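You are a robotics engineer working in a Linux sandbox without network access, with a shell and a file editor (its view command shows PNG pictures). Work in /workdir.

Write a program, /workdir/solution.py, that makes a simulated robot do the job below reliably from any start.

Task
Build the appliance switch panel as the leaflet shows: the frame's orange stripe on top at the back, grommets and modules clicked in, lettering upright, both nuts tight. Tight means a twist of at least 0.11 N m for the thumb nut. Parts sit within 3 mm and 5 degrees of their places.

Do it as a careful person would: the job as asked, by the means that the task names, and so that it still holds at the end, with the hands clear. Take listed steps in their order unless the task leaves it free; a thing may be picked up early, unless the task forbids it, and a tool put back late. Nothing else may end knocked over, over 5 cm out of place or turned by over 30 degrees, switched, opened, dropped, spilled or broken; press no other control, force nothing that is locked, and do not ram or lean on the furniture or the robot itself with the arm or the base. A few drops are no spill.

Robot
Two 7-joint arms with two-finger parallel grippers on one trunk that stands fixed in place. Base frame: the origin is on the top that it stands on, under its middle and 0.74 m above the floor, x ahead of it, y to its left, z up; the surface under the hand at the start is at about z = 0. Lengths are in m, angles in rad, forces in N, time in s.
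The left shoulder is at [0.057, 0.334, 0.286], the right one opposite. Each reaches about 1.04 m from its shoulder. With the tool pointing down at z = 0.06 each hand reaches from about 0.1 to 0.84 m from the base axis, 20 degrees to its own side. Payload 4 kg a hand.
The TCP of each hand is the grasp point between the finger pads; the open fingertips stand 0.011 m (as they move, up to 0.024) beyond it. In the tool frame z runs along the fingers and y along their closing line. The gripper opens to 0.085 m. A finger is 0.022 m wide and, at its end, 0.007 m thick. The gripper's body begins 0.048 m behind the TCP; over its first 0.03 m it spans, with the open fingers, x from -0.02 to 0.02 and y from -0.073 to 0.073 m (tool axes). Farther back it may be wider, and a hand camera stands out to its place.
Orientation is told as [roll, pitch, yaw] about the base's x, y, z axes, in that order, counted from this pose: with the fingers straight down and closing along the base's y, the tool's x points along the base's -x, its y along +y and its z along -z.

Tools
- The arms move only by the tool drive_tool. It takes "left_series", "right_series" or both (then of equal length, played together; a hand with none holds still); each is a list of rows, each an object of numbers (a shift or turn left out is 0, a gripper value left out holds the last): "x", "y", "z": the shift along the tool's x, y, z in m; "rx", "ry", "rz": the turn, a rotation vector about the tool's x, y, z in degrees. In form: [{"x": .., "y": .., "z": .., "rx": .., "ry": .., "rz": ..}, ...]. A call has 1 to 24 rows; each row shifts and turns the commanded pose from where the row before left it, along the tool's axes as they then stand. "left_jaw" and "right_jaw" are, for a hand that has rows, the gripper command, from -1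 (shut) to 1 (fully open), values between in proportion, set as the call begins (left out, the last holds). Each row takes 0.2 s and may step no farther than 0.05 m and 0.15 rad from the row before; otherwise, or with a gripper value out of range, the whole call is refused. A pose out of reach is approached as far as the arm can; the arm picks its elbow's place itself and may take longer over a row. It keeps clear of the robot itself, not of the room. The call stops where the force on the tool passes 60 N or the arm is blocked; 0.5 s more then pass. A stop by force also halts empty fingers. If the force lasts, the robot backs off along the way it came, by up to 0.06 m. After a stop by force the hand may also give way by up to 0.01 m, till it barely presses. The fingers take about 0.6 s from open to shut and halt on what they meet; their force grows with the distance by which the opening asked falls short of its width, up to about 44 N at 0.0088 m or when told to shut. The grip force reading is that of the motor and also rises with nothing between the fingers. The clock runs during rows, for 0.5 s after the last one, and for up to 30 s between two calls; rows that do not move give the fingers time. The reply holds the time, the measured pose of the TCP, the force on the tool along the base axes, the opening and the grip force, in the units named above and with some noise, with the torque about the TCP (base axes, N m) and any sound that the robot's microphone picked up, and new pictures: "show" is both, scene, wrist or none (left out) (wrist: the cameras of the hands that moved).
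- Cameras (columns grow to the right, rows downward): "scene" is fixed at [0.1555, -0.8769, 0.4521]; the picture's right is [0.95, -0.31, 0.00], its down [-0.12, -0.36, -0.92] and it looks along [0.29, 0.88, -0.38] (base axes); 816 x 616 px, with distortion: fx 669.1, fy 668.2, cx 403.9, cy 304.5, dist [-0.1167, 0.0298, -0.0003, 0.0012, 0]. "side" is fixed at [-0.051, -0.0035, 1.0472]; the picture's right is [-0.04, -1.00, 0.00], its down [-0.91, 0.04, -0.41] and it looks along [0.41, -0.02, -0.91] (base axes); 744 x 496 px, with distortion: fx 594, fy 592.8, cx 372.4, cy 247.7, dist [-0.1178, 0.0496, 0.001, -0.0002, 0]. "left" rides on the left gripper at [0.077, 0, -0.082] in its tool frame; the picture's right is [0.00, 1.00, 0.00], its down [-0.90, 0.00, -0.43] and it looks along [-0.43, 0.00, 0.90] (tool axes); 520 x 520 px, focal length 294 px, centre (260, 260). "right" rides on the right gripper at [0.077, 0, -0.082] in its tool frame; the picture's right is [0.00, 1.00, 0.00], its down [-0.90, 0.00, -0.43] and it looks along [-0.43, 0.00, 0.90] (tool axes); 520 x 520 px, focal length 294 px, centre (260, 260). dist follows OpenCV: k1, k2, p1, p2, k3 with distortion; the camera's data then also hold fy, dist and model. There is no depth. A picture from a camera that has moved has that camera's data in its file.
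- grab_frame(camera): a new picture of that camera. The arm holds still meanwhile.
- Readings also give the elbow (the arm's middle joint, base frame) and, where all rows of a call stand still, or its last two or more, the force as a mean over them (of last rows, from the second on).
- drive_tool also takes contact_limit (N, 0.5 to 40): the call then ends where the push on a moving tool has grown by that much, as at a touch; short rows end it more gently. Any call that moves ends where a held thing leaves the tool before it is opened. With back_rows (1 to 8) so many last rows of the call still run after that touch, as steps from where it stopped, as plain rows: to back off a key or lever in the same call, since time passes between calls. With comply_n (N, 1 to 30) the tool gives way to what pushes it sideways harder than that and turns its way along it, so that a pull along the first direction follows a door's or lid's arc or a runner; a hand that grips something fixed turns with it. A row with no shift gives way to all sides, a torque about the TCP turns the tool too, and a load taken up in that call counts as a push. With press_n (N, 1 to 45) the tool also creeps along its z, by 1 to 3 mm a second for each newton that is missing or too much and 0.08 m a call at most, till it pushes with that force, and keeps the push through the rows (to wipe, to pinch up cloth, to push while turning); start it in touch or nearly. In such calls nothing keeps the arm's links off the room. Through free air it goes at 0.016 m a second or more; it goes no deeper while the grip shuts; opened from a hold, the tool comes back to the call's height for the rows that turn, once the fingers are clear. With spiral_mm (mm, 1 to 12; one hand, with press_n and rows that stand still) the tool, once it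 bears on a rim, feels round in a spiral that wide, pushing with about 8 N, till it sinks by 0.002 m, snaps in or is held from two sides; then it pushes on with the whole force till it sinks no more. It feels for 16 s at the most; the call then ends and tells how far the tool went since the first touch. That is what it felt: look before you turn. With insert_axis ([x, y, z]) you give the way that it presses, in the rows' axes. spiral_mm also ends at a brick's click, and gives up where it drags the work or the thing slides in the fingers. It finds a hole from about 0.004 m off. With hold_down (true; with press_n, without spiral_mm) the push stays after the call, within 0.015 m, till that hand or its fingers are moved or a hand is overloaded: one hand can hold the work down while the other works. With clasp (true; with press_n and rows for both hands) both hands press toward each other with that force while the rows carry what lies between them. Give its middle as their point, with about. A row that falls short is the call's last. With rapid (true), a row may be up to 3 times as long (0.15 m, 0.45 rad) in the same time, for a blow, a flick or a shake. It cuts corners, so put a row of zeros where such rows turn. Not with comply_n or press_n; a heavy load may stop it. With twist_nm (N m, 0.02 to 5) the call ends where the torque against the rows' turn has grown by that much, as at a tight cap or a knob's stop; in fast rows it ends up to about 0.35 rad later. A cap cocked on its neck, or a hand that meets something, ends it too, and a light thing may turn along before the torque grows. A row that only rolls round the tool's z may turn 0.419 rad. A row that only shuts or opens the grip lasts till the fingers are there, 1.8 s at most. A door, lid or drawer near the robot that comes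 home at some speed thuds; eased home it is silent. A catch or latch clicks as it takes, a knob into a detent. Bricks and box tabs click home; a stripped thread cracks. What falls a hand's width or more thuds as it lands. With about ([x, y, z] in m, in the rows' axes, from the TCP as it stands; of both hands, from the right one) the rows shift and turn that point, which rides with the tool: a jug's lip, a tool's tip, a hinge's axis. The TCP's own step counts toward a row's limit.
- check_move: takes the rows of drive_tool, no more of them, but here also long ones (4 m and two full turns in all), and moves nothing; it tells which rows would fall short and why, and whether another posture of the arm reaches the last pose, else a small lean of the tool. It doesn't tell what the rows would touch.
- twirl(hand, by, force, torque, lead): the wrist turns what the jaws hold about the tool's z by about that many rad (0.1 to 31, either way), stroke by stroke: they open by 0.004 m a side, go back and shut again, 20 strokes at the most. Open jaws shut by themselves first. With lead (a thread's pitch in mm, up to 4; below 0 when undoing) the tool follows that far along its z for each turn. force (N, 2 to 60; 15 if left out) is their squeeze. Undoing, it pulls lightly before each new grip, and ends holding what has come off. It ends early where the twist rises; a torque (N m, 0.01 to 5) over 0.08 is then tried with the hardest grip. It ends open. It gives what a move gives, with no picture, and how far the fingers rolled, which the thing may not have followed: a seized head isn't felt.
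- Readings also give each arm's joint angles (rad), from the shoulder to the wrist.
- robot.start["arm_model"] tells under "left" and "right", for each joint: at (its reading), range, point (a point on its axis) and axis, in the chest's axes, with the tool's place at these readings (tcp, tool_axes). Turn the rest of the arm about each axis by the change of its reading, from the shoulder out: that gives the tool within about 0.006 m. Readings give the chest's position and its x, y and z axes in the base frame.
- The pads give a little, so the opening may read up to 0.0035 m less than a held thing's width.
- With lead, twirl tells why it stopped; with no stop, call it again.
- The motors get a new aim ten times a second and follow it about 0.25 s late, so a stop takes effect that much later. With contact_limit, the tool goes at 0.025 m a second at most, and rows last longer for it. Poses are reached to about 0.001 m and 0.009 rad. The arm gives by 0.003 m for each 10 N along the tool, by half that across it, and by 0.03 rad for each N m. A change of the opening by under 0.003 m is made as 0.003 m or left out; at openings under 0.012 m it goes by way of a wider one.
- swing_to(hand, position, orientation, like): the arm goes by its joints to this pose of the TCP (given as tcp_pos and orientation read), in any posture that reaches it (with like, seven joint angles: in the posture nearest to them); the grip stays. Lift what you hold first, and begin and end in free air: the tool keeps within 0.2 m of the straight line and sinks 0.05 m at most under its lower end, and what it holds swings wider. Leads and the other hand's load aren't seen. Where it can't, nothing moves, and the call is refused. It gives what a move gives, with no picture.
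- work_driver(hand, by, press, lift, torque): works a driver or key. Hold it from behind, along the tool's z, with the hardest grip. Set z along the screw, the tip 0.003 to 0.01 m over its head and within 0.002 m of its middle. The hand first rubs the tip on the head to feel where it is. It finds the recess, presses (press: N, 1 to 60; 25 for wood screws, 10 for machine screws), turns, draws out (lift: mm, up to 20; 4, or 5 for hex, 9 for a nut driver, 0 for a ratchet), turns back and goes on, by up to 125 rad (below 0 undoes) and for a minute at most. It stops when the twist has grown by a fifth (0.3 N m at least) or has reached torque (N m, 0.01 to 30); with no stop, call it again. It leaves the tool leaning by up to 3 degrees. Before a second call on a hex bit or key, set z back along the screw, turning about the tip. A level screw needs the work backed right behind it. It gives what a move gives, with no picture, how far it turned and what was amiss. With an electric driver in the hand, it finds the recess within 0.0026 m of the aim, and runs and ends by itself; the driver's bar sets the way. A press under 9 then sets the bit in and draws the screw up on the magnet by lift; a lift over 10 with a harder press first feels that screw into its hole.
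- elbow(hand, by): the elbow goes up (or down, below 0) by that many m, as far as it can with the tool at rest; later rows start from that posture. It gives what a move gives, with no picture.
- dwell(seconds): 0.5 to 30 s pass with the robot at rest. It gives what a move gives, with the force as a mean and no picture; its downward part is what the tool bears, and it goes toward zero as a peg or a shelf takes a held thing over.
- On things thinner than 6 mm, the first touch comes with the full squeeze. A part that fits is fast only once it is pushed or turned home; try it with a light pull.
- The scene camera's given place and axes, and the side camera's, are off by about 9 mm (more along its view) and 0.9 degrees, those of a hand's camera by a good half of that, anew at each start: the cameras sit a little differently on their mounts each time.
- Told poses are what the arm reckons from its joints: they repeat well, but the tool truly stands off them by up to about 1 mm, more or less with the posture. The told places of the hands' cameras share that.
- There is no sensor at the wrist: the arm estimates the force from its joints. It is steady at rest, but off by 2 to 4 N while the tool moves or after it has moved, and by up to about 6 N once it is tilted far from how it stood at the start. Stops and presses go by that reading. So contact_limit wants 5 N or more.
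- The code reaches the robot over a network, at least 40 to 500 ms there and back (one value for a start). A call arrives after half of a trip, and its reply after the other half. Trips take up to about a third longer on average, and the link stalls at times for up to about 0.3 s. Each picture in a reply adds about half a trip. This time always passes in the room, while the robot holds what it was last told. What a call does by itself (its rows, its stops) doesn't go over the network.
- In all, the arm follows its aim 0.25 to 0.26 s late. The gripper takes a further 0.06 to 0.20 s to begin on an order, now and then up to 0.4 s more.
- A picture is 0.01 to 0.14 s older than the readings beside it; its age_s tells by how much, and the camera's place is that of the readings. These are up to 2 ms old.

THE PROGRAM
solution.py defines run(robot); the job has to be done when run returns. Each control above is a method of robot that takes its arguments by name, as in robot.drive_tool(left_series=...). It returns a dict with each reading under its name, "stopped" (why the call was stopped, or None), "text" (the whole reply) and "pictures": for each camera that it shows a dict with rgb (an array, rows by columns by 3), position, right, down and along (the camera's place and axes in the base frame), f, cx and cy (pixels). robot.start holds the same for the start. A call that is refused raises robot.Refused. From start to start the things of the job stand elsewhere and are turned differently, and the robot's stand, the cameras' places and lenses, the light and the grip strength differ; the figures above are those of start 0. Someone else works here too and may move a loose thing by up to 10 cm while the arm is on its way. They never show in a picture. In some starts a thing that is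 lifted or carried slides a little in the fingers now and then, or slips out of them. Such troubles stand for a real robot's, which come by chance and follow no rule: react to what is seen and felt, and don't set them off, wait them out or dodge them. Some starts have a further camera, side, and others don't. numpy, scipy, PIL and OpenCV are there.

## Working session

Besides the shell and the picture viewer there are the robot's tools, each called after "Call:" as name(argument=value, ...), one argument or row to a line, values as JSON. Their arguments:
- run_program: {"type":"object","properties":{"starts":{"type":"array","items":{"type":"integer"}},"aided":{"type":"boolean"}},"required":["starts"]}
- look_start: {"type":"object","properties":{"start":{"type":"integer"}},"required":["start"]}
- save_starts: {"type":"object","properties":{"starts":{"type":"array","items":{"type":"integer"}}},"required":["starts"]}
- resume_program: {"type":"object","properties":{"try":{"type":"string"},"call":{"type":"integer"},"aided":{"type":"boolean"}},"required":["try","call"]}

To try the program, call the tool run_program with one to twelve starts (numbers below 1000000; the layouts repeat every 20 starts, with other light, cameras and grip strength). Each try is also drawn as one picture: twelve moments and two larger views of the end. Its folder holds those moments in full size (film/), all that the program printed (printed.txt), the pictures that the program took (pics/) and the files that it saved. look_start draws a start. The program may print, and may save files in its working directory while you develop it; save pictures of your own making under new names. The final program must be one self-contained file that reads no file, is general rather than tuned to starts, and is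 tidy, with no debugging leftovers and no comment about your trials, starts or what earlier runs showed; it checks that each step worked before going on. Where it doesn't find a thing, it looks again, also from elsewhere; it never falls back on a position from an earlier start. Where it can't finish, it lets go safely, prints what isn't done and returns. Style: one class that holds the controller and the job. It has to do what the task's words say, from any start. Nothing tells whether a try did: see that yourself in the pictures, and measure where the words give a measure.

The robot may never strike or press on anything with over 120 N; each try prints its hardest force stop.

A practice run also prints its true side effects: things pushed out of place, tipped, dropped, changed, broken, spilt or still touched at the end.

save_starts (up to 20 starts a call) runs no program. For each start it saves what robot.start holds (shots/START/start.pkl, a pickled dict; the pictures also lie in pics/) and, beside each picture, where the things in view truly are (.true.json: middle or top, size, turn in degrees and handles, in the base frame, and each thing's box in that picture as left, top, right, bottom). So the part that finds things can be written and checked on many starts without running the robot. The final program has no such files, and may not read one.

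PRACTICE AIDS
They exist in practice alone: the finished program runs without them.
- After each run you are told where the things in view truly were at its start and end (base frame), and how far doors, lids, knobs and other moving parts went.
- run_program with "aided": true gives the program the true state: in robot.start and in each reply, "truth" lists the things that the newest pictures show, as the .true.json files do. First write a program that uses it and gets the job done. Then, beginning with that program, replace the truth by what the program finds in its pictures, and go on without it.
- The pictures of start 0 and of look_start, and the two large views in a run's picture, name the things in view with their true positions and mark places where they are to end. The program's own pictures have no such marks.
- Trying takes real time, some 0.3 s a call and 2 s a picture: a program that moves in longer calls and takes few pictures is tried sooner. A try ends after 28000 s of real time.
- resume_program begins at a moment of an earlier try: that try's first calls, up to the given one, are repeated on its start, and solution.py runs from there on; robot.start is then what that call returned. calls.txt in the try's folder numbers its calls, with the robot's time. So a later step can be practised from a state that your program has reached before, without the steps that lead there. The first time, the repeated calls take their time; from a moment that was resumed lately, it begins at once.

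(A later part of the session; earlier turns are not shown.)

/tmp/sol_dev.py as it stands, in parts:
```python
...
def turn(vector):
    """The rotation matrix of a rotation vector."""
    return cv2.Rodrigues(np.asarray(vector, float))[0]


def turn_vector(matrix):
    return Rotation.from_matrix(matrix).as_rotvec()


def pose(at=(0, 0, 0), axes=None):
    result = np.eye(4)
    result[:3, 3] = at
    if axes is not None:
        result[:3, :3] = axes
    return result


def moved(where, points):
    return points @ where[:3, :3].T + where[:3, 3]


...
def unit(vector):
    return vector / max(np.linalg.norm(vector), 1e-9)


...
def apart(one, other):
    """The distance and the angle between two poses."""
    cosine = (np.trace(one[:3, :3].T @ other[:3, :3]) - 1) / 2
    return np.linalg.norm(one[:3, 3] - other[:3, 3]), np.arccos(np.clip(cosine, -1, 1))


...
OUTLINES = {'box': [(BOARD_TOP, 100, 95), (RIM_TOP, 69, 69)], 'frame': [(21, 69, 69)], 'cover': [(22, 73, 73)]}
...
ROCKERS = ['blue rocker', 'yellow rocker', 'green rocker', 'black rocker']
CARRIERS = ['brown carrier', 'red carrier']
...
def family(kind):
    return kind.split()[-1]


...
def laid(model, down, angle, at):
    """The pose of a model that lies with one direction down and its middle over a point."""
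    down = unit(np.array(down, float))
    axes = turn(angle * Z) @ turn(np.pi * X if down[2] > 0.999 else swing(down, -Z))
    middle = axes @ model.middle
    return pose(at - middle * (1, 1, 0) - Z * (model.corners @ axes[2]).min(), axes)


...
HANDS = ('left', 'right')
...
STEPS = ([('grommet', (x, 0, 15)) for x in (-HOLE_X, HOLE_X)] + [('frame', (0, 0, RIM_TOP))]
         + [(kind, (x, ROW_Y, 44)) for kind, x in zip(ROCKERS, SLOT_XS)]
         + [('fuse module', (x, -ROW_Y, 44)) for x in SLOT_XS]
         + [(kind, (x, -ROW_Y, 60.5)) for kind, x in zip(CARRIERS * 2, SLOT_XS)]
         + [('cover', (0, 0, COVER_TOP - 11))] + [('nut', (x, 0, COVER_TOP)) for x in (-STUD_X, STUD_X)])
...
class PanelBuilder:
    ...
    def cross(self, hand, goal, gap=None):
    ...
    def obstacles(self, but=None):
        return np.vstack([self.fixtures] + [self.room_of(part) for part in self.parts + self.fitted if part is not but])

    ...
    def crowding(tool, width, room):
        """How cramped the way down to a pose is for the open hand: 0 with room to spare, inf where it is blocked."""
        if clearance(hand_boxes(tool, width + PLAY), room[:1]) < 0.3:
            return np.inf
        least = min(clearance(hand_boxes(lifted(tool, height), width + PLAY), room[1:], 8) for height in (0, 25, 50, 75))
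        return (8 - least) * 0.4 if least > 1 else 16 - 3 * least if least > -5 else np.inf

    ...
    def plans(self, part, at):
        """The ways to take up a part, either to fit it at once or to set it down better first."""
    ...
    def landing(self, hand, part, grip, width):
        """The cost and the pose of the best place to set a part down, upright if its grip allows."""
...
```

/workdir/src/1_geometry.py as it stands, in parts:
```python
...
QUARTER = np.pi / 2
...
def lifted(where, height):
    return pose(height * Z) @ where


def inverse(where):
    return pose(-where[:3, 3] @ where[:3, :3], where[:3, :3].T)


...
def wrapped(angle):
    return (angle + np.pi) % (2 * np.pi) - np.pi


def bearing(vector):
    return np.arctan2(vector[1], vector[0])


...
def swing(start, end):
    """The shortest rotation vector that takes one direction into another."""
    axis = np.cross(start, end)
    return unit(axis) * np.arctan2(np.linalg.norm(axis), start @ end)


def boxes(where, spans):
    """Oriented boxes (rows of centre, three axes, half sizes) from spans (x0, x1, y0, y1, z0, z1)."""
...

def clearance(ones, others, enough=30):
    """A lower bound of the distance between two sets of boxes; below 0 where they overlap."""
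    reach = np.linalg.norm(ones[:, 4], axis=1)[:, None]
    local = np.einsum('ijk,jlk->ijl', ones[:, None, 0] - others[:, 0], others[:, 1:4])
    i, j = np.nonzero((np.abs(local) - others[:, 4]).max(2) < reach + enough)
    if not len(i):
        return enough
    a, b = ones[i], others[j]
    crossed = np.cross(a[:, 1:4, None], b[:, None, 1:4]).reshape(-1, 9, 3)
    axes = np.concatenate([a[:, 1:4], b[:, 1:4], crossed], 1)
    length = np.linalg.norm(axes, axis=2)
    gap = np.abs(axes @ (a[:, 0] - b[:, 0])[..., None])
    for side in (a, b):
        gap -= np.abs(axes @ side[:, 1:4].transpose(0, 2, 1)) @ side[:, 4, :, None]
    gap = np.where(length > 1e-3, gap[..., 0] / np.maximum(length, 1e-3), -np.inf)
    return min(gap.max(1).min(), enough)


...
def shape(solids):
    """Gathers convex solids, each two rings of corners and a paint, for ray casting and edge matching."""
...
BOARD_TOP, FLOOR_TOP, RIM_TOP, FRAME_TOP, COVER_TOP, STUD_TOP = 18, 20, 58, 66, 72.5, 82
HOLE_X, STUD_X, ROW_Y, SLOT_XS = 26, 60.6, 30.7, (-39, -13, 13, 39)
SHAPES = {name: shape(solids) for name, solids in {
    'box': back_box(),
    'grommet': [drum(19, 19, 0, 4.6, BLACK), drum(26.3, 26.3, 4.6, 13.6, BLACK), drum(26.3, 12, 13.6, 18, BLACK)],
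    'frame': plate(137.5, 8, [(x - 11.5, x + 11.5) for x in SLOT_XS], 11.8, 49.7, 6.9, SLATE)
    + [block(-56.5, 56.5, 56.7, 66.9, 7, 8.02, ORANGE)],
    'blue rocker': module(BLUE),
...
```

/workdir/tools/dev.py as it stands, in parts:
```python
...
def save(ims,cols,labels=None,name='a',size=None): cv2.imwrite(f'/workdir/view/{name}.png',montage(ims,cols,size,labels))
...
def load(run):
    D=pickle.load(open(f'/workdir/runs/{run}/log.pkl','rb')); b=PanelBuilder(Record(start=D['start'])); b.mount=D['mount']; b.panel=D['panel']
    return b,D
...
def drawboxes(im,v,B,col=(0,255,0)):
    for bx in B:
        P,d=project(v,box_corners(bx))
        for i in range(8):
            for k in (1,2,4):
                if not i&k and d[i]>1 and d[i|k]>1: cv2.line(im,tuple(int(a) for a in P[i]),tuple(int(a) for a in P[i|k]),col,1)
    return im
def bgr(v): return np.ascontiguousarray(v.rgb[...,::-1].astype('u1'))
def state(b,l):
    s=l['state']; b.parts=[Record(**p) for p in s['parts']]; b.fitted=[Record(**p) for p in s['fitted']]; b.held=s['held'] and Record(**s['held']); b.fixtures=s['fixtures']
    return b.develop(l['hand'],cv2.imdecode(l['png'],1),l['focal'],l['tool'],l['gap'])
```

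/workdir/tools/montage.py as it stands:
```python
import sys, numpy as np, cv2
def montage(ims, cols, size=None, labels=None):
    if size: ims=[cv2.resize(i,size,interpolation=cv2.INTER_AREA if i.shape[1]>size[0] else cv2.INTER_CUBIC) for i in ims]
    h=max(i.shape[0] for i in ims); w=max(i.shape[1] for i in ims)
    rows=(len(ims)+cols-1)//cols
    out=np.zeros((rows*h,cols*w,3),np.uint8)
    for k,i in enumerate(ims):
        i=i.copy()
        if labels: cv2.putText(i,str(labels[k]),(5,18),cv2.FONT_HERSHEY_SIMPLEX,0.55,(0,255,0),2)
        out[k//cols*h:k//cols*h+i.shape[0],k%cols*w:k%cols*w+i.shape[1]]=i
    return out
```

```bash
cd /workdir; export OMP_NUM_THREADS=1
cat > /tmp/kin.py <<'E'
exec(open('/workdir/tools/dev.py').read())
class Arm:
    def __init__(s,start,hand):
        a=start['arm_model'][hand]; C=np.array(start['chest axes']).T; p=np.array(start['chest position'])
        s.at=np.array(a['at']); s.rng=np.array(a['range']); s.pts=1000*(np.array(a['point'])@C.T+p); s.ax=np.array(a['axis'])@C.T
        s.ax/=np.linalg.norm(s.ax,axis=1)[:,None]
        s.tool=pose(1000*(C@a['tcp']+p),Rotation.from_matrix(C@np.array(a['tool_axes']).T).as_matrix())
    def fk(s,q):
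        T=np.eye(4);P=[];A=[]
        for k in range(7):
            P.append(moved(T,s.pts[k]));A.append(T[:3,:3]@s.ax[k])
            R=turn(s.ax[k]*(q[k]-s.at[k])); T=T@pose(s.pts[k]-R@s.pts[k],R)
        return T@s.tool,np.array(P),np.array(A)
    def jac(s,q):
        T,P,A=s.fk(q); return T,np.vstack([np.cross(A,T[:3,3]-P).T/1000,A.T]),P
def tool(r,h): return pose(1000*np.array(r[h+'_tcp_pos']),Rotation.from_euler('xyz',r[h+'_orientation']).as_matrix()@np.diag([-1,1,-1]))
def moves(run):
    D=pickle.load(open(f'/workdir/runs/{run}/log.pkl','rb')); last=D['start']; arms={h:Arm(last,h) for h in HANDS}; out=[]
    for name,tag,k,r in D['calls']:
        if name=='check_move': continue
        h=k.get('hand') or ('left' if 'left_series' in k else 'right')
        out.append((name,tag,h,arms[h],k,last,r)); last=r
    return D,out
def swivel(P):
    S,E,W=P[1],P[3],P[5]; a=unit(W-S); up=unit(Z-a*a[2]); side=np.cross(up,a); return np.arctan2((E-S)@side,(E-S)@up)
def rowposes(T,rows):
    out=[]
    for r in rows:
        T=T@pose(1000*np.array([r.get(a,0) for a in 'xyz']),turn(np.radians([r.get(a,0) for a in ('rx','ry','rz')]))); out.append(T)
    return out
E
cat > /tmp/k1.py <<'E'
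exec(open('/tmp/kin.py').read())
for run in ('015_start9','015_start6'):
    D,M=moves(run)
    for name,tag,h,arm,k,a,r in M:
        q0,q1=np.array(a[h+'_joint angles']),np.array(r[h+'_joint angles']); T,P,_=arm.fk(q1)
        rows=k.get(h+'_series',[])
        if len(rows)==1 and np.abs(q1-q0).max()<0.003: continue
        q=q0.copy()
        for G in rowposes(tool(a,h),rows):
            for _ in range(6):
                T2,J,_p=arm.jac(q); e=np.r_[(G[:3,3]-T2[:3,3])/1000,turn_vector(G[:3,:3]@T2[:3,:3].T)]
                q=q+np.linalg.pinv(J)@e*(0.3 if _<3 else 1)
        print(h[0],name[:5],len(rows),'%.0f'%r['time'],q1,'fkerr %.1f'%apart(T,tool(r,h))[0],'elb',P[3].round(),'sw %.2f pinv %.2f'%(swivel(P),swivel(arm.fk(q)[1])),(r['stopped'] or '')[:22])
    print([r['text'] for n,t,k,r in D['calls'] if n=='check_move'][:1])
E
python3 /tmp/k1.py | cut -c1-220
```

```text
l drive 24 6 [-2.12  0.07 -1.23  1.86  0.07  1.26  0.99] fkerr 0.2 elb [ 39. 346. 706.] sw 0.08 pinv 0.09 
l drive 2 7 [-2.11  0.09 -1.19  1.85  0.09  1.26  0.9 ] fkerr 0.2 elb [ 36. 352. 706.] sw 0.11 pinv 0.10 
r drive 4 9 [ 0.51  0.53 -0.35  1.09  0.    1.71  2.32] fkerr 1.0 elb [ 246. -233.  651.] sw -0.22 pinv -0.22 
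r drive 4 13 [ 0.43  0.43 -0.4   1.54  0.02  1.39  2.46] fkerr 0.1 elb [ 219. -264.  670.] sw -0.20 pinv -0.19 
r drive 10 17 [ 1.04  0.35 -0.14  1.87  0.31  1.06  0.94] fkerr 0.5 elb [ 137. -209.  682.] sw -0.06 pinv -0.07 
r drive 10 21 [ 0.65  0.09 -0.01  2.33 -0.29  0.52  0.85] fkerr 0.7 elb [  94. -311.  705.] sw -0.00 pinv -0.00 
r drive 10 25 [ 1.09  0.28  0.21  2.05 -0.07  0.83 -0.65] fkerr 0.5 elb [ 119. -229.  690.] sw 0.06 pinv 0.05 
r drive 10 29 [ 0.95  0.24  0.4   1.99 -0.36  0.98 -1.28] fkerr 0.2 elb [ 124. -250.  694.] sw 0.11 pinv 0.11 
r drive 14 38 [ 0.81 -0.47  1.31  1.9   0.46  1.39  0.38] fkerr 0.2 elb [ -62. -472.  663.] sw -0.69 pinv -0.61 
l drive 21 43 [-1.8  -0.61 -2.09  1.48 -0.69  1.53  2.4 ] fkerr 0.7 elb [102.  88. 628.] sw -0.63 pinv -0.65 
l drive 5 46 [-1.28 -0.77 -1.98  1.57 -0.47  1.23  1.76] fkerr 0.7 elb [-40.  49. 584.] sw -0.79 pinv -0.88 
l drive 15 52 [-0.75 -0.76 -1.55  2.38 -1.29  0.6   0.69] fkerr 0.4 elb [-163.  139.  587.] sw -0.91 pinv -0.97 
l drive 6 55 [-1.35 -0.81 -1.81  1.75 -0.82  1.27  0.08] fkerr 0.4 elb [-19.  32. 573.] sw -0.88 pinv -0.99 
l drive 10 59 [-1.55 -0.85 -1.67  1.68 -1.    1.57 -0.75] fkerr 0.3 elb [ 42.   9. 558.] sw -1.01 pinv -1.01 
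l drive 24 96 [-2.75 -0.99 -1.2   2.24 -0.45  1.68 -2.  ] fkerr 0.4 elb [385. 186. 511.] sw -1.32 pinv -1.33 
l drive 1 97 [-2.75 -0.99 -1.2   2.24 -0.45  1.68 -2.  ] fkerr 0.4 elb [384. 184. 511.] sw -1.32 pinv -1.32 
l drive 4 103 [-2.56 -0.74 -1.02  1.93 -0.22  1.96 -2.21] fkerr 0.2 elb [296. 165. 593.] sw -1.17 pinv -1.31 
l swing 0 112 [-0.9   0.69 -1.96  1.71  0.64  1.7   0.51] fkerr 0.3 elb [212. 545. 615.] sw 1.09 pinv -1.17 
l drive 11 115 [-0.48  0.31 -2.34  2.36  0.16  0.8   0.39] fkerr 0.5 elb [162. 401. 688.] sw 0.31 pinv 0.32 
l drive 9 121 [-0.66  0.8  -1.75  2.05  0.6   1.23  1.03] fkerr 0.3 elb [286. 521. 585.] sw 1.05 pinv 1.14 stopped in row 9 (left
l drive 13 124 [-1.38  0.28 -2.26  2.33  0.34  0.78 -0.32] fkerr 0.5 elb [ 66. 442. 692.] sw 0.29 pinv 0.29 
l drive 12 130 [-1.97  0.88 -2.02  1.85  0.78  1.72 -0.11] fkerr 0.5 elb [-78. 621. 558.] sw 1.33 pinv 1.34 
r drive 1 130 [ 0.77 -0.46  1.23  1.8   0.43  1.5   0.41] fkerr 0.5 elb [ -63. -462.  666.] sw -0.69 pinv -0.69 
r swing 0 134 [ 1.09 -0.05  0.87  1.75  0.04  1.42  1.34] fkerr 0.8 elb [  59. -348.  706.] sw -0.05 pinv -0.69 
r drive 19 139 [ 1.59  0.14  0.43  2.08 -0.15  1.16  2.85] fkerr 0.7 elb [  65. -267.  702.] sw 0.07 pinv 0.07 
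r drive 24 146 [ 1.65 -0.1   0.44  2.29  0.17  1.07 -0.61] fkerr 0.5 elb [  69. -367.  705.] sw -0.05 pinv -0.06 
r drive 12 150 [ 1.43 -0.19  0.22  2.39  0.29  1.06 -2.16] fkerr 0.3 elb [  54. -410.  699.] sw -0.06 pinv -0.06 
r drive 9 154 [ 1.1   0.52  0.42  1.53  0.03  1.11 -1.53] fkerr 0.9 elb [ 160. -143.  649.] sw 0.22 pinv 0.21 
r drive 1 155 [ 1.11  0.52  0.42  1.54  0.03  1.11 -1.53] fkerr 0.8 elb [ 159. -144.  650.] sw 0.21 pinv 0.22 
['every row is in reach']
l drive 24 6 [ 0.71 -0.33  1.32  1.91  0.32  1.33  0.65] fkerr 0.2 elb [-32. 422. 686.] sw 0.47 pinv 0.47 
l drive 2 6 [ 0.7  -0.3   1.39  1.9   0.31  1.31  0.6 ] fkerr 0.3 elb [-25. 416. 689.] sw 0.43 pinv 0.43 
r drive 4 8 [ 0.38  0.57 -0.61  1.08  0.13  1.71  2.22] fkerr 0.1 elb [ 271. -252.  642.] sw -0.39 pinv -0.39 
r drive 4 11 [ 0.28  0.61 -0.6   1.3   0.17  1.49  2.33] fkerr 0.5 elb [ 291. -271.  632.] sw -0.39 pinv -0.38 
r drive 10 15 [ 0.81  0.48 -0.27  1.67  0.38  1.16  0.92] fkerr 0.5 elb [ 196. -194.  660.] sw -0.15 pinv -0.14 
r drive 15 19 [ 1.97  0.24  0.94  2.5   0.85  0.17 -1.54] fkerr 0.1 elb [  26. -229.  693.] sw 0.23 pinv 0.08 
r drive 6 22 [ 0.93  0.39  0.18  1.87 -0.09  0.89 -0.63] fkerr 1.0 elb [ 162. -203.  674.] sw 0.07 pinv 0.11 
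r drive 10 26 [ 0.84  0.36  0.38  1.81 -0.39  1.03 -1.31] fkerr 1.0 elb [ 165. -222.  679.] sw 0.14 pinv 0.15 
r drive 15 34 [ 0.49 -0.13  1.37  1.91  0.13  1.26  0.84] fkerr 0.5 elb [  23. -361.  704.] sw -0.17 pinv -0.14 
l drive 20 39 [ 1.05  0.55  0.69  1.42 -0.55  1.43  2.18] fkerr 0.8 elb [178. 140. 642.] sw -0.38 pinv -0.38 
l drive 5 42 [ 1.6   0.68  0.88  1.51 -0.28  1.19  1.56] fkerr 0.8 elb [ 60.  60. 609.] sw -0.55 pinv -0.55 
l drive 15 46 [ 2.18  0.54  1.31  2.36 -1.03  0.31  0.4 ] fkerr 0.4 elb [-58. 142. 643.] sw -0.59 pinv -0.58 
l drive 6 49 [ 1.61  0.75  1.19  1.71 -0.74  1.21 -0.05] fkerr 0.4 elb [ 58.  40. 590.] sw -0.75 pinv -0.82 
l drive 10 52 [ 1.45  0.79  1.35  1.64 -0.95  1.49 -0.88] fkerr 0.9 elb [108.  30. 577.] sw -0.89 pinv -0.89 
l drive 9 85 [ 1.1   0.92  1.61  1.73 -0.73  1.39 -0.99] fkerr 0.7 elb [223.  34. 536.] sw -1.13 pinv -1.12 
l drive 8 96 [ 1.23 -0.04  0.4   2.28  0.2   1.08 -2.52] fkerr 0.7 elb [ 61. 346. 706.] sw 0.02 pinv -1.37 
l drive 1 97 [ 1.23 -0.04  0.41  2.28  0.2   1.08 -2.51] fkerr 0.6 elb [ 61. 345. 706.] sw 0.02 pinv 0.02 
l drive 9 100 [ 0.93  0.71  0.45  1.22 -0.09  1.4  -2.11] fkerr 1.5 elb [230. 112. 603.] sw -0.30 pinv -0.28 
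l drive 1 101 [ 0.93  0.7   0.45  1.22 -0.09  1.4  -2.11] fkerr 0.6 elb [229. 113. 604.] sw -0.30 pinv -0.30 
l drive 24 106 [ 0.48  0.43 -0.45  1.71  0.11  1.2   0.69] fkerr 0.5 elb [216. 256. 670.] sw 0.21 pinv 0.21 
l drive 12 110 [ 0.2   0.4  -0.9   1.89  0.12  1.09  1.99] fkerr 0.5 elb [219. 306. 675.] sw 0.37 pinv 0.38 
l drive 24 116 [-0.88 -0.03  0.04  1.92  0.02  1.26  1.04] fkerr 0.5 elb [ 49. 325. 706.] sw 0.00 pinv -0.00 
l drive 2 117 [-0.9   0.01  0.07  1.87  0.    1.26  0.97] fkerr 0.4 elb [ 57. 335. 707.] sw -0.00 pinv -0.00 
r drive 13 120 [ 0.98 -0.33  0.27  2.42 -0.11  0.9   0.92] fkerr 0.5 elb [ -10. -445.  684.] sw -0.15 pinv -0.15 
r drive 1 121 [ 0.98 -0.33  0.27  2.42 -0.11  0.9   0.93] fkerr 0.4 elb [ -11. -446.  684.] sw -0.15 pinv -0.15 
r drive 9 124 [ 0.61  0.47  0.75  1.67 -0.58  1.21  1.91] fkerr 0.9 elb [ 223. -226.  659.] sw 0.36 pinv 0.34 
r drive 1 125 [ 0.61  0.47  0.75  1.67 -0.58  1.21  1.91] fkerr 0.4 elb [ 223. -226.  660.] sw 0.35 pinv 0.35 
r drive 9 128 [ 0.43 -0.21  1.    2.28 -0.03  1.09  2.14] fkerr 0.6 elb [ -11. -371.  699.] sw -0.24 pinv -0.23 
['every row is in reach']
```

```bash
cd /workdir; export OMP_NUM_THREADS=1
cat > /tmp/p2.py <<'E'
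exec(open('/workdir/tools/dev.py').read())
b,D=load('014_start2'); b.free=D['free']
v=state(b,D['log'][62]); b.parked={'left'}; b.rests=D['log'][62]['state']['more']['rests']
print([(p.kind,p.where[:3,3].round().tolist()) for p in b.parts])
part=[p for p in b.parts if p.kind=='fuse module'][0]
for pl in sorted(b.plans(part,STEPS[10][1]),key=lambda p:p.cost)[:8]:
    t=time.time(); L=b.landing(pl.hand,part,pl.grip,pl.width)
    print(pl.hand,'%.1f'%pl.cost,pl.tool[:3,2],'crowd %.1f'%b.crowding(pl.tool,pl.width,b.obstacles(part)),'land %.1f'%L[0],'%.2fs'%(time.time()-t))
ims=[]
for i in (63,64,65):
    v=state(b,D['log'][i]); im=drawboxes(bgr(v),v,b.obstacles()[1:]); ims.append(im[::-1,::-1].copy())
save(ims,3,size=400)
E
python3 /tmp/p2.py
```

```text
[('fuse module', [342.0, 201.0, 11.0]), ('brown carrier', [137.0, 289.0, -0.0]), ('brown carrier', [375.0, 99.0, -0.0]), ('nut', [391.0, 6.0, 0.0]), ('nut', [425.0, -68.0, 0.0]), ('red carrier', [464.0, 229.0, -0.0]), ('red carrier', [190.0, 510.0, -0.0]), ('cover', [401.0, -195.0, 13.0])]
left 33.1 [-0.61 -0.21 -0.76] crowd 24.6 land 9.9 0.13s
left 36.0 [-0.47 -0.17 -0.87] crowd 27.7 land 9.6 0.14s
right 37.8 [ 0. -0. -1.] crowd 30.8 land 9.3 0.15s
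right 37.8 [ 0. -0. -1.] crowd 30.8 land 9.3 0.15s
left 39.0 [ 0. -0. -1.] crowd 30.8 land 9.4 0.14s
left 39.0 [ 0. -0. -1.] crowd 30.8 land 9.4 0.14sTraceback (most recent call last):
  File "/tmp/p2.py", line 12, in <module>
    save(ims,3,size=400)
    ~~~~^^^^^^^^^^^^^^^^
  File "<string>", line 19, in save
  File "/workdir/tools/montage.py", line 3, in montage
    if size: ims=[cv2.resize(i,size,interpolation=cv2.INTER_AREA if i.shape[1]>size[0] else cv2.INTER_CUBIC) for i in ims]
                                                                               ~~~~^^^
TypeError: 'int' object is not subscriptable
```

```bash
cd /workdir; export OMP_NUM_THREADS=1; sed -i 's/size=400/size=(400,400)/' /tmp/p2.py; python3 /tmp/p2.py >/dev/null
```

```text
(no output)
```

View /workdir/view/a.png

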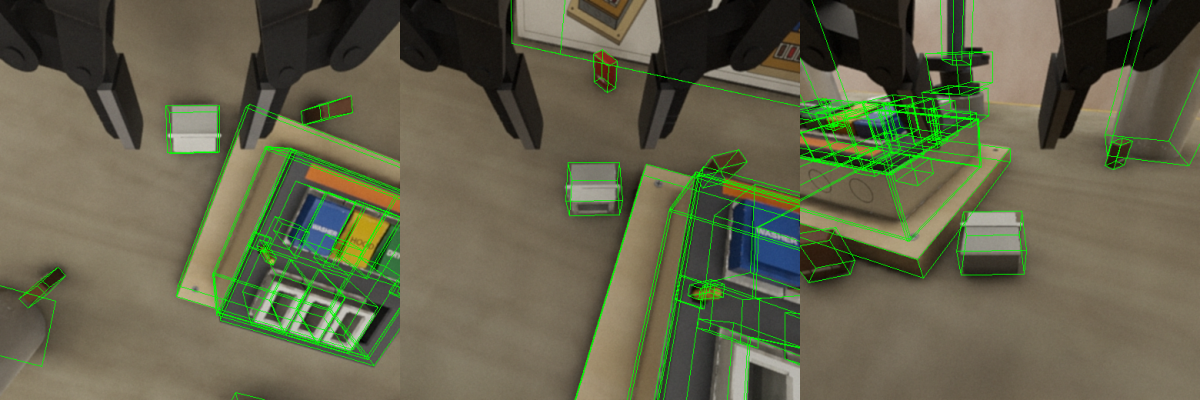

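```bash
cd /workdir; cp -r src /tmp/src_014; export OMP_NUM_THREADS=1
python3 - <<'E'
p='src/1_geometry.py'; s=open(p).read()
s=s.replace('''def clearance(ones''','''def lowest(things):
    return (things[:, 0, 2] - (np.abs(things[:, 1:4, 2]) * things[:, 4]).sum(1)).min()


def clearance(ones''')
open(p,'w').write(s)
E
cat > src/4_hand.py <<'E'


# ---------------------------------------------------------------- arms and hands

HANDS = ('left', 'right')
DOWN = np.diag([1.0, -1, -1])
UPPER_ARM, FOREARM, WRIST_BACK = 420, 314, 310
NEAREST, FARTHEST = 256, 716
WIDEST = 85
STILL = {'x': 0.0}
MAST = np.vstack([boxes(pose(), [(-47, 47, -47, 47, 0, 55), (-125, 45, -28, 28, 55, 115)]),
                  boxes(pose((-10, 0, 100), turn(-0.24 * Y)), [(-20, 20, -20, 20, 0, 700)])])


def hand_axes(heading, lean=0):
    """A hand that points down with its camera toward a heading, then leans toward the camera's side."""
    return turn(heading * Z) @ turn(lean * Y) @ DOWN


def split_axes(axes):
    """A hand's axes as a tilt (a rotation vector) and a heading."""
    tilt = swing(-Z, axes[:, 2])
    return tilt, bearing(turn(-tilt) @ axes[:, 0])


def finger_length(gap):
    """How far the fingertips stand beyond the TCP at an opening."""
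    return np.sqrt(57.5 ** 2 - (gap / 2 - 5.6) ** 2) - 33


def hand_boxes(where, gap):
    """The room that a hand takes: fingers, linkage, body, camera and wrist."""
    tip, half = finger_length(gap), gap / 2
    spans = []
    for side in (-1, 1):
        spans += [(-11, 11, side * half, side * (half + 7.5), tip - 38, tip),
                  (-8, 8, side * (half + 7), side * (half + 14), tip - 42, tip - 6),
                  (-16, 16, side * half, side * (half + 33), tip - 62, tip - 38)]
    return boxes(where, spans + [(-20, 20, -77, 77, -95, -48), (-42, 42, -42, 42, -330, -98),
                                 (-57, -36, -20, 20, -121, -84), (40, 99, -16, 16, -125, -84),
                                 (30, 83, -52, 52, -175, -138)])


def link_boxes(shoulder, elbow, wrist):
    """The room that the upper arm and the forearm take."""
    return np.vstack([boxes(pose(start, turn(swing(Z, unit(end - start)))),
                            [(-half, half, -half, half, 0, np.linalg.norm(end - start) + half)])
                      for start, end, half in ((shoulder, elbow, 52), (elbow, wrist, 45))])


def steps_along(start, path):
    """Poses, each within one row of the last, that lead from a pose through others."""
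    steps = []
    for goal in path:
        vector = turn_vector(start[:3, :3].T @ goal[:3, :3])
        way = goal[:3, 3] - start[:3, 3]
        count = int(max(np.ceil(np.linalg.norm(way) / 45), np.ceil(np.linalg.norm(vector) / 0.14), 1))
        steps += [pose(start[:3, 3] + way * share, start[:3, :3] @ turn(vector * share))
                  for share in np.arange(1, count + 1) / count]
        start = goal
    return steps


def rows_along(start, steps):
    changes = [inverse(one) @ other for one, other in zip([start] + steps, steps)]
    values = [np.r_[change[:3, 3] / 1000, np.degrees(turn_vector(change[:3, :3]))].tolist() for change in changes]
    return [dict(zip(('x', 'y', 'z', 'rx', 'ry', 'rz'), row)) for row in values]


def arm_of(start, hand):
    """An arm's joints in the base frame, as they stand at the start."""
    model = start['arm_model'][hand]
    chest = pose(1000 * np.array(start['chest position']), np.transpose(start['chest axes']))
    points = moved(chest, 1000 * np.array(model['point']))
    tool = pose(1000 * np.array(model['tcp']), Rotation.from_matrix(np.transpose(model['tool_axes'])).as_matrix())
    return Record(angles=np.array(model['at']), limits=np.transpose(model['range']), points=points, tool=chest @ tool,
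                  axes=np.array([unit(chest[:3, :3] @ axis) for axis in model['axis']]),
                  shoulder=np.r_[points[0, :2], points[1, 2]], side=np.sign(points[0, 1]),
                  roll_sign=np.sign(np.dot(model['axis'][6], model['tool_axes'][2])))


def stance(arm, angles):
    """An arm at some joint angles: its tool's pose, its joints' places, its Jacobian and its room to the limits."""
    chain, points, axes = np.eye(4), [], []
    for point, axis, change in zip(arm.points, arm.axes, angles - arm.angles):
        points.append(moved(chain, point))
        axes.append(chain[:3, :3] @ axis)
        spin = turn(axis * change)
        chain = chain @ pose(point - spin @ point, spin)
    tool, points, axes = chain @ arm.tool, np.array(points), np.array(axes)
    return Record(angles=angles, tool=tool, joints=points[1::2],
                  jacobian=np.c_[np.cross(axes, tool[:3, 3] - points) / 1000, axes].T,
                  spare=min((angles - arm.limits[0]).min(), (arm.limits[1] - angles).min()))


def tracked(arm, now, goal):
    """The stance after the least motion of the joints that brings the tool to a pose nearby, as the robot does it."""
    for share in (0.5, 1, 1):
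        error = np.r_[(goal - now.tool)[:3, 3] / 1000, turn_vector(goal[:3, :3] @ now.tool[:3, :3].T)]
        step = now.jacobian.T @ np.linalg.solve(now.jacobian @ now.jacobian.T + 1e-5 * np.eye(6), error)
        now = stance(arm, now.angles + share * step)
    return now


def elbow_raised(arm, now):
    """The stance with the elbow as high as it goes, or None where it is high already or would twist the upper arm."""
    shoulder, elbow, wrist = now.joints
    aside = abs((elbow - shoulder) @ unit(np.cross(Z, wrist - shoulder)))
    if aside < (35 if abs(now.angles[2]) > 0.9 else 100):
        return None
    best = now
    for _ in range(60):
        free = np.linalg.svd(best.jacobian)[2][-1]
        higher = max((stance(arm, best.angles + step * free) for step in (-0.07, 0.07)), key=lambda s: s.joints[1, 2])
        if higher.spare < 0.03 or higher.joints[1, 2] <= best.joints[1, 2]:
            break
        best = higher
    return tracked(arm, best, now.tool) if abs(best.angles[2]) < abs(now.angles[2]) - 0.2 else None


# ---------------------------------------------------------------- the panel and its parts

# The panel as the leaflet shows it, step by step: each part's kind and its seat in the panel's axes.
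STEPS = ([('grommet', (x, 0, 15)) for x in (-HOLE_X, HOLE_X)] + [('frame', (0, 0, RIM_TOP))]
         + [(kind, (x, ROW_Y, 44)) for kind, x in zip(ROCKERS, SLOT_XS)]
         + [('fuse module', (x, -ROW_Y, 44)) for x in SLOT_XS]
         + [(kind, (x, -ROW_Y, 60.5)) for kind, x in zip(CARRIERS * 2, SLOT_XS)]
         + [('cover', (0, 0, COVER_TOP - 11))] + [('nut', (x, 0, COVER_TOP)) for x in (-STUD_X, STUD_X)])
# The room that the box takes, the slope of the leaflet behind it and the wall behind that, in the panel's axes.
BOX_ROOM = [(-100, 100, -95, 95, 0, BOARD_TOP)] + [span for side in (-1, 1) for span in (
    (side * 67.8, side * 70, -70, 70, 0, RIM_TOP), (-70, 70, side * 67.8, side * 70, 0, RIM_TOP),
    (side * 55, side * 68, -6, 6, RIM_TOP - 3, RIM_TOP), (side * 58, side * 63.2, -2.6, 2.6, RIM_TOP, STUD_TOP))]
SLOPE, LEAFLET_WIDTH = pose((0, 235, 0), turn(-0.61 * X)), 424
WALL = [(-2000, 2000, 425, 600, 0, 2000)]
# Points of the bench to look at for parts, in the panel's axes, and the cells in which its free places are kept.
LOOKOUTS = [(-370, 120), (-320, -140), (-130, 130), (-90, -190), (90, -190), (130, 130), (320, -140), (350, 120)]
BENCH_GRID = np.stack(np.meshgrid(np.arange(-200, 900, 5.0), np.arange(-750, 750, 5.0), 0, indexing='ij'), 3)[:, :, 0]

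# The grip in which a part is fitted: the width between the pads, and the fingertips' height on the part.
SEAT_GRIPS = {'grommet': (26, 7), 'frame': (55, 1), 'rocker': (34, 25.5), 'module': (34, 25.5),
              'carrier': (24, 21), 'cover': (26, 6.5), 'nut': (15.5, 7)}
# The grips in which a part is stood up or shifted: its widths along x, y and z, and the height of its waist.
WAISTS = {'grommet': (26, 26, 18, 11), 'rocker': (25, 42, 40, 22), 'module': (25, 42, 35.3, 22),
          'carrier': (12, 24, 31, 18), 'nut': (15.5, 15.5, 17.6, 11)}
# The height of a part's bottom at which it meets the rim of its seat, and the force that drives it home.
ENTRIES = {'grommet': (FLOOR_TOP, 45), 'frame': (STUD_TOP, 10), 'rocker': (FRAME_TOP, 45), 'module': (FRAME_TOP, 45),
           'carrier': (79.3, 22), 'nut': (STUD_TOP, 5)}
PLAY, CARRIER_TOP = 9, 91.5
# The height of the fingertips while they turn a nut, just clear of the modules, and the twist that it gets, in N m.
NUT_GRIP, NUT_TORQUE = 83, 0.2


def seat_grips(kind):
    """The hand's poses on a part, in the part's axes, in which it can be fitted, each with its width and cost."""
    width, tip = SEAT_GRIPS[family(kind)]
    for heading in (-QUARTER, QUARTER) if kind == 'frame' else (0, np.pi):
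        for row in (-ROW_Y, ROW_Y) if kind == 'frame' else (0,):
            for lean in (0, -0.14, 0.14, -0.3, 0.3) if kind in OUTLINES else (0,):
                axes = hand_axes(heading, lean)
                at = np.array([0, row, tip + 7 * abs(lean)]) - axes[:, 2] * finger_length(width)
                yield pose(at, axes), width, 14 * abs(lean)


def waist_grips(kind, where):
    """The hand's poses on a part, in the part's axes, in which it can be taken up from how it lies."""
    model, (*widths, height) = SHAPES[kind], WAISTS[family(kind)]
    floor = moved(where, model.corners)[:, 2].min()
    for axis, width, middle, cost in zip(where[:3, :3].T, widths, (height, height, widths[2] / 2), (0, 0, 3)):
        if abs(axis[2]) > 0.4:
            continue
        waist, across = moved(where, middle * Z), unit(np.cross(axis, Z))
        level = turn(swing(unit(axis * (1, 1, 0)), axis))
        shifts = [0 * Z] + [model.radius / 4 * way for way in (across, -across, Z)]
        choices = [(lean, shift) for lean in (0, -0.35, 0.35, 0.52, -0.7, -1.0) for shift in shifts[:1 if lean else 4]]
        for heading in bearing(axis) + np.array([-QUARTER, QUARTER]):
            for lean, shift in choices:
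                axes = level @ hand_axes(heading, lean)
                depth = min((waist[2] - floor - 2.5 - 11 * abs(np.sin(lean))) / np.cos(lean), 7)
                at = waist + shift - axes[:, 2] * (finger_length(width) - depth)
                yield inverse(where) @ pose(at, axes), width, cost + abs(lean) + max(3 - depth, 0) / 2 + 2 * shift.any()


def can_rest(kind, down, grip, width):
    """Whether a hand can set a part down on the bench with one of its directions down."""
    tool = laid(SHAPES[kind], down, 0, np.zeros(3)) @ grip
    return tool[2, 2] < -0.36 and lowest(hand_boxes(tool, width)) > 0.3


def pad_freedom(tool, where, gap):
    """The twists by which a part is likely to be off between the pads."""
    lever = where[:3, 3] - moved(tool, (finger_length(gap) - 5) * Z)
    turns = tool[:3, :3].T * np.array([[0.009], [0.015], [0.008]])
    shifts = tool[:3, :3].T * np.array([[1], [0.4], [0.4]])
    return np.vstack([np.c_[turns, np.cross(turns, lever)], np.c_[0 * shifts, shifts]])
E
cat > src/5_motion.py <<'E'


class Setback(Exception):
    """A step went wrong and may be tried again."""


class PanelBuilder:
    """Holds the controller of both arms, what is known of the bench, and the job."""

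    def __init__(self, robot):
        self.robot, self.reading, self.heard = robot, robot.start, ''
        self.arms = {hand: arm_of(robot.start, hand) for hand in HANDS}
        self.told_mount = {hand: inverse(self.tool(hand)) @ self.told_camera(robot.start['pictures'][hand])
                           for hand in HANDS}
        self.mount, self.panel, self.bench_tint = dict(self.told_mount), {}, {}
        self.fixtures = np.vstack([MAST] + [boxes(pose(arm.shoulder), [(-48, 48, -48, 48, -arm.shoulder[2], 50)])
                                            for arm in self.arms.values()])
        self.wall, self.leaflet = boxes(pose(), []), boxes(pose(), [])
        self.free = np.zeros(BENCH_GRID.shape[:2], bool)
        self.parts, self.fitted, self.held = [], [], None
        self.rests, self.last_seen, self.refused, self.parked = [], [], [], set()

    # ------------------------------------------------------------ readings

    def tool(self, hand):
        axes = Rotation.from_euler('xyz', self.reading[hand + '_orientation']).as_matrix() @ np.diag([-1, 1, -1])
        return pose(1000 * np.array(self.reading[hand + '_tcp_pos']), axes)

    def gap(self, hand):
        return 1000 * self.reading[hand + '_gripper_width']

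    def stance(self, hand):
        return stance(self.arms[hand], np.array(self.reading[hand + '_joint angles']))

    def roll(self, hand):
        return self.arms[hand].roll_sign * self.reading[hand + '_joint angles'][6]

    @staticmethod
    def told_camera(picture):
        axes = np.stack([picture['right'], picture['down'], picture['along']], 1)
        return pose(1000 * np.array(picture['position']), Rotation.from_matrix(axes).as_matrix())

    def note(self, reply):
        """Keeps the readings and sounds of a reply, and gives why its call was stopped."""
        self.reading = reply
        self.heard += str(reply.get('heard') or '')
        return reply['stopped']

    # ------------------------------------------------------------ room and reach

    def obstacles(self, but=None):
        """All that stands on the bench."""
        known = [self.room_of(part) for part in self.parts + self.fitted if part is not but]
        return np.vstack([self.fixtures, self.leaflet] + known)

    @staticmethod
    def room_of(part):
        return boxes(part.where, SHAPES[part.kind].span)

    def load(self, tool):
        """The room that the held part takes with the hand in a pose."""
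        return boxes(tool @ inverse(self.held.grip), SHAPES[self.held.kind].pieces) if self.held else boxes(tool, [])

    def body(self, tool, gap):
        return np.vstack([hand_boxes(tool, gap), self.load(tool)])

    def links_clear(self, joints):
        return clearance(link_boxes(*joints), np.vstack([MAST, self.wall, self.leaflet])) > 8

    def posture(self, hand, where):
        """An arm with its elbow up and its hand in a pose: its joints, their reach, and the wrist's bend and roll."""
        shoulder, wrist = self.arms[hand].shoulder, where[:3, 3] - WRIST_BACK * where[:3, 2]
        reach = np.linalg.norm(wrist - shoulder)
        ahead = (wrist - shoulder) / reach
        along = min(max((UPPER_ARM ** 2 - FOREARM ** 2 + reach ** 2) / (2 * reach), -UPPER_ARM), UPPER_ARM)
        elbow = shoulder + along * ahead + np.sqrt(UPPER_ARM ** 2 - along ** 2) * unit(Z - ahead * ahead[2])
        forearm = unit(wrist - elbow) @ where[:3, :3]
        return Record(joints=(shoulder, elbow, wrist), reach=reach, bend=np.arccos(forearm[2]),
                      roll=np.arctan2(-forearm[1], forearm[0]))

    def strain(self, hand, where):
        """How awkward a pose is for an arm: 0 at ease, inf out of reach."""
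        arm = self.posture(hand, where)
        if not (NEAREST <= arm.reach <= FARTHEST and arm.bend < 1.95):
            return np.inf
        if any(one == hand and (np.array(apart(where, failed)) < (30, 0.3)).all() for one, failed in self.refused):
            return 40
        return (max(290 - arm.reach, arm.reach - 640, 0) / 40 + max(0.45 - arm.bend, arm.bend - 1.75, 0) * 6
                + max(abs(arm.roll) - 2.6, 0) * 4)

    # ------------------------------------------------------------ routes

    def glide(self, hand, start, goal, laps):
        """Poses along the line between two others, bent round the shoulder, with some extra laps of heading."""
        (tilt, heading), (last_tilt, last_heading) = split_axes(start[:3, :3]), split_axes(goal[:3, :3])
        sweep = wrapped(last_heading - heading) + 2 * np.pi * laps
        way = goal[:3, 3] - start[:3, 3]
        count = int(max(np.linalg.norm(way) / 44, np.hypot(sweep, np.linalg.norm(last_tilt - tilt)) / 0.135)) + 1
        path = []
        for share in np.arange(1, count) / count:
            axes = turn(tilt + share * (last_tilt - tilt)) @ hand_axes(heading + share * sweep)
            at = start[:3, 3] + share * way
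            line = at - WRIST_BACK * axes[:, 2] - self.arms[hand].shoulder
            level = np.hypot(*line[:2])
            bounds = np.sqrt(np.maximum(np.square([NEAREST + 20, FARTHEST]) - line[2] ** 2, 150 ** 2))
            path.append(pose(at + (np.clip(level, *bounds) / level - 1) * line * (1, 1, 0), axes))
        return path + [goal]

    def paths(self, hand, goal, gap):
        """Yields free ways for a hand up, across and down to a pose: straight ones first, then detours."""
        start, shoulder = self.tool(hand), self.arms[hand].shoulder
        room = np.vstack([self.obstacles(), self.wall])

        def raised(where, height):
            return lifted(where, max(height - lowest(self.body(where, gap)), 0))

        def across(via, laps, height):
            path = [raised(start, height)]
            if via is not None:
                path += self.glide(hand, path[0], raised(via, height), 0)
            return path + self.glide(hand, path[-1], raised(goal, height), laps)

        def last_roll(path):
            return np.unwrap([self.roll(hand)] + [self.posture(hand, where).roll for where in path])[-1]

        relative = split_axes(start[:3, :3])[1] - bearing(start[:3, 3] - shoulder)
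        vias = [pose((shoulder + turn(angle * Z) @ (radius * X)) * (1, 1, 0) + 150 * Z, hand_axes(angle + relative))
                for angle in np.radians(range(-100, 101, 40)) for radius in (230, 400)]
        vias.sort(key=lambda via: apart(start, via)[0] + apart(via, goal)[0])
        for via in [None] + vias[:7]:
            rolls = {laps: abs(last_roll(across(via, laps, 108))) for laps in (0, -1, 1)}
            for laps in sorted((laps for laps in rolls if rolls[laps] < 3.6), key=rolls.get):
                for height in (58, 108, 160, 220, 285):
                    path = across(via, laps, height)
                    bodies = (self.body(where, gap) for where in path[1:-1])
                    if all(lowest(body) > 25 and clearance(body, room) > 12 for body in bodies):
                        yield path + [goal]
                        break

    def rehearse(self, hand, path):
        """Follows a path with the arm's model. Gives its legs, between which the elbow is raised, or None."""
        arm, now, legs = self.arms[hand], self.stance(hand), [[]]
        spare, clear = min(now.spare - 0.01, 0.02), self.links_clear(now.joints)
        for where in steps_along(self.tool(hand), path):
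            higher = len(legs[-1]) > 1 and elbow_raised(arm, now)
            if higher:
                now = higher
                legs.append([])
            before, now = now, tracked(arm, now, where)
            if now.spare < spare or np.abs(now.angles - before.angles).max() > 1.1 or apart(now.tool, where)[0] > 3:
                return None
            if clear > (clear := self.links_clear(now.joints)):
                return None
            legs[-1].append(where)
        return legs if clear and now.spare > 0.02 else None

    def reaches(self, hand, path):
        """Asks the robot whether a hand can follow a path from where it is."""
        start = self.tool(hand)
        steps = steps_along(start, path)
        rows = rows_along(start, steps[::-1][::len(steps) // 24 + 1][::-1])
        try:
            return 'fall short' not in self.robot.check_move(**{hand + '_series': rows})['text']
        except self.robot.Refused:
            return True

    # ------------------------------------------------------------ moves

    def play(self, hand, rows, gap=None, **options):
        """Plays rows, in as many calls as they need, and gives why they were stopped."""
        if gap is not None:
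            options[hand + '_jaw'] = float(np.clip(2 * gap / WIDEST - 1, -1, 1))
        for first in range(0, len(rows), 24):
            if self.note(self.robot.drive_tool(**options, **{hand + '_series': rows[first:first + 24]})):
                break
        return self.reading['stopped']

    def rows_to(self, hand, path):
        return rows_along(self.tool(hand), steps_along(self.tool(hand), path))

    def follow(self, hand, path, gap=None, **options):
        return self.play(hand, self.rows_to(hand, path), gap, **options)

    def rise(self, hand, height):
        self.follow(hand, [lifted(self.tool(hand), height)])

    def settle(self, hand, goal, tolerance=0.4):
        """Corrects the hand's pose until it reads as a goal nearby."""
        for _ in range(3):
            distance, angle = apart(self.tool(hand), goal)
            if distance < tolerance and angle < 0.02 * tolerance:
                break
            self.play(hand, self.rows_to(hand, [goal]) + [STILL])

    def set_gap(self, hand, gap):
        self.play(hand, [STILL] * 3, gap)

    def raise_elbow(self, hand):
        self.note(self.robot.elbow(hand=hand, by=0.3))

    def travel(self, hand, goal, gap=None):
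        """Takes a hand through free air to a pose, with the other one out of the way. Tells whether it got there."""
        self.park(HANDS[hand == 'left'])
        self.parked.discard(hand)
        arrived = self.cross(hand, goal, gap) or self.untwist(hand) and self.cross(hand, goal, gap)
        self.check_load(hand)
        if not arrived:
            self.refused.append((hand, goal))
        return arrived

    def cross(self, hand, goal, gap=None):
        """Takes a hand to a pose by the first route that works; its opening changes once it has risen."""
        for _ in range(3):
            if elbow_raised(self.arms[hand], self.stance(hand)):
                self.raise_elbow(hand)
            routes = ((path[0], self.rehearse(hand, path)) for path in self.paths(hand, goal, max(self.gap(hand), gap or 0)))
            top, legs = next(((top, legs) for top, legs in routes if legs and self.reaches(hand, legs[0])), (None, []))
            for number, leg in enumerate(legs):
                if number:
                    self.raise_elbow(hand)
                    if not self.reaches(hand, leg):
                        break
                rising = [where for where in leg if not number and where[2, 3] < top[2, 3] + 0.01
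                          and np.allclose(where[:3, :3], top[:3, :3]) and np.allclose(where[:2, 3], top[:2, 3])]
                if gap and rising and apart(self.tool(hand), rising[-1])[0] > 5:
                    self.follow(hand, rising)
                    leg = leg[len(rising):] or leg[-1:]
                if self.follow(hand, leg, gap):
                    return False
            distance, angle = apart(self.tool(hand), goal)
            if not legs or distance < 12 and angle < 0.06:
                return bool(legs)
        return False

    def parking_place(self, hand):
        arm = self.arms[hand]
        places = [pose(arm.shoulder + (40, 210 * arm.side, 330), hand_axes(heading)) for heading in (0, np.pi)]
        return min(places, key=lambda where: abs(self.posture(hand, where).roll - self.roll(hand)))

    def park(self, hand):
        if hand not in self.parked:
            self.cross(hand, self.parking_place(hand))
            self.parked.add(hand)

    def untwist(self, hand):
        """Brings an arm whose upper arm or wrist has turned over back to its plain posture, beside its shoulder."""
        arm, angles = self.arms[hand], self.stance(hand).angles
        if max(abs(angles[2]), abs(angles[4])) < 1.6 and angles[5] > 0:
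            return False
        self.cross(hand, self.parking_place(hand))
        goal, now = self.parking_place(hand), self.stance(hand)
        wanted = self.posture(hand, goal)
        heading = bearing(goal[:3, 3] - arm.shoulder) * arm.axes[0, 2]
        plain = stance(arm, np.array([heading, -0.2, 0, 2, 0, wanted.bend, wanted.roll * arm.roll_sign]))
        plain = tracked(arm, tracked(arm, plain, goal), goal)
        room = np.vstack([self.obstacles(), self.wall])
        for share in np.linspace(0.05, 1, 20):
            between = stance(arm, now.angles + share * (plain.angles - now.angles))
            body = self.body(between.tool, self.gap(hand))
            if lowest(body) < 30 or clearance(body, room) < 20 or not self.links_clear(between.joints):
                return False
        orientation = Rotation.from_matrix(goal[:3, :3] @ np.diag([-1, 1, -1])).as_euler('xyz')
        try:
            return not self.note(self.robot.swing_to(hand=hand, position=(goal[:3, 3] / 1000).tolist(),
                                                     orientation=orientation.tolist(), like=plain.angles.tolist()))
        except self.robot.Refused:
            return False

    def check_load(self, hand):
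        if self.held and (self.gap(hand) < self.held.width - 6 or 'left the tool' in (self.reading['stopped'] or '')):
            kind, self.held = self.held.kind, None
            self.last_seen = [self.tool(hand)[:3, 3] * (1, 1, 0)]
            raise Setback(f'the {kind} slipped out of the fingers')
E
grep -n "shoulder\|obstacles\|fixtures\|room\[" src/[6-9]*.py | cut -c1-190
```

```text
src/6_look.py:18:        covered = view.hidden | footprint(view, np.vstack([self.obstacles()[1:], self.load(tool)]), 4)
src/6_look.py:32:        room, here = self.obstacles(), self.tool(hand)
src/6_look.py:57:        outward = bearing(panel[:3, 3] - self.shoulder[hand])
src/6_look.py:58:        side = np.sign(self.shoulder[hand][1])
src/7_map.py:7:        standing, views = self.fixtures, []
src/7_map.py:8:        self.fixtures = np.vstack([standing, self.panel_room(panel, 0, 80)])
src/7_map.py:14:        self.fixtures = np.vstack([standing, self.panel_room(self.panel['left'], self.leaflet_middle(views), 6)])
src/7_map.py:48:                for hand in sorted(HANDS, key=lambda hand: abs(np.linalg.norm(target - self.shoulder[hand]) - 400)):
src/7_map.py:72:        return behind(view, np.vstack([self.obstacles(but)[1:], self.load(view.tool)]), SHAPES[kind], where)
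src/7_map.py:107:        taken = footprint(view, np.vstack([self.obstacles()[1:], self.load(view.tool)]), 1)
src/7_map.py:115:                if clearance(core, self.obstacles()[1:]) > 0:
src/8_pick.py:7:        if clearance(hand_boxes(tool, width + PLAY), room[:1]) < 0.3:
src/8_pick.py:9:        least = min(clearance(hand_boxes(lifted(tool, height), width + PLAY), room[1:], 8) for height in (0, 25, 50, 75))
src/8_pick.py:28:        kind, room, upright = part.kind, self.obstacles(part), part.where[2, 2] > 0.93
src/8_pick.py:62:        room, panel, found = self.obstacles(part)[1:], self.panel[hand][:3, 3], []
src/8_pick.py:64:            tool = pose(spot + 50 * Z, hand_axes(bearing(spot - self.shoulder[hand]) + QUARTER))
src/8_pick.py:74:        model, room, poses = SHAPES[part.kind], self.obstacles(part), []
src/8_pick.py:77:            if down[2] < 0.5 and tool[2, 2] < -0.36 and clearance(hand_boxes(tool, width), room[:1]) > 0.3:
src/8_pick.py:90:            if cost < np.inf and clearance(body, room[1:]) > 12:
src/8_pick.py:176:            if clearance(body, self.obstacles()[1:]) < 3 or not self.reaches(hand, [goal]):
```

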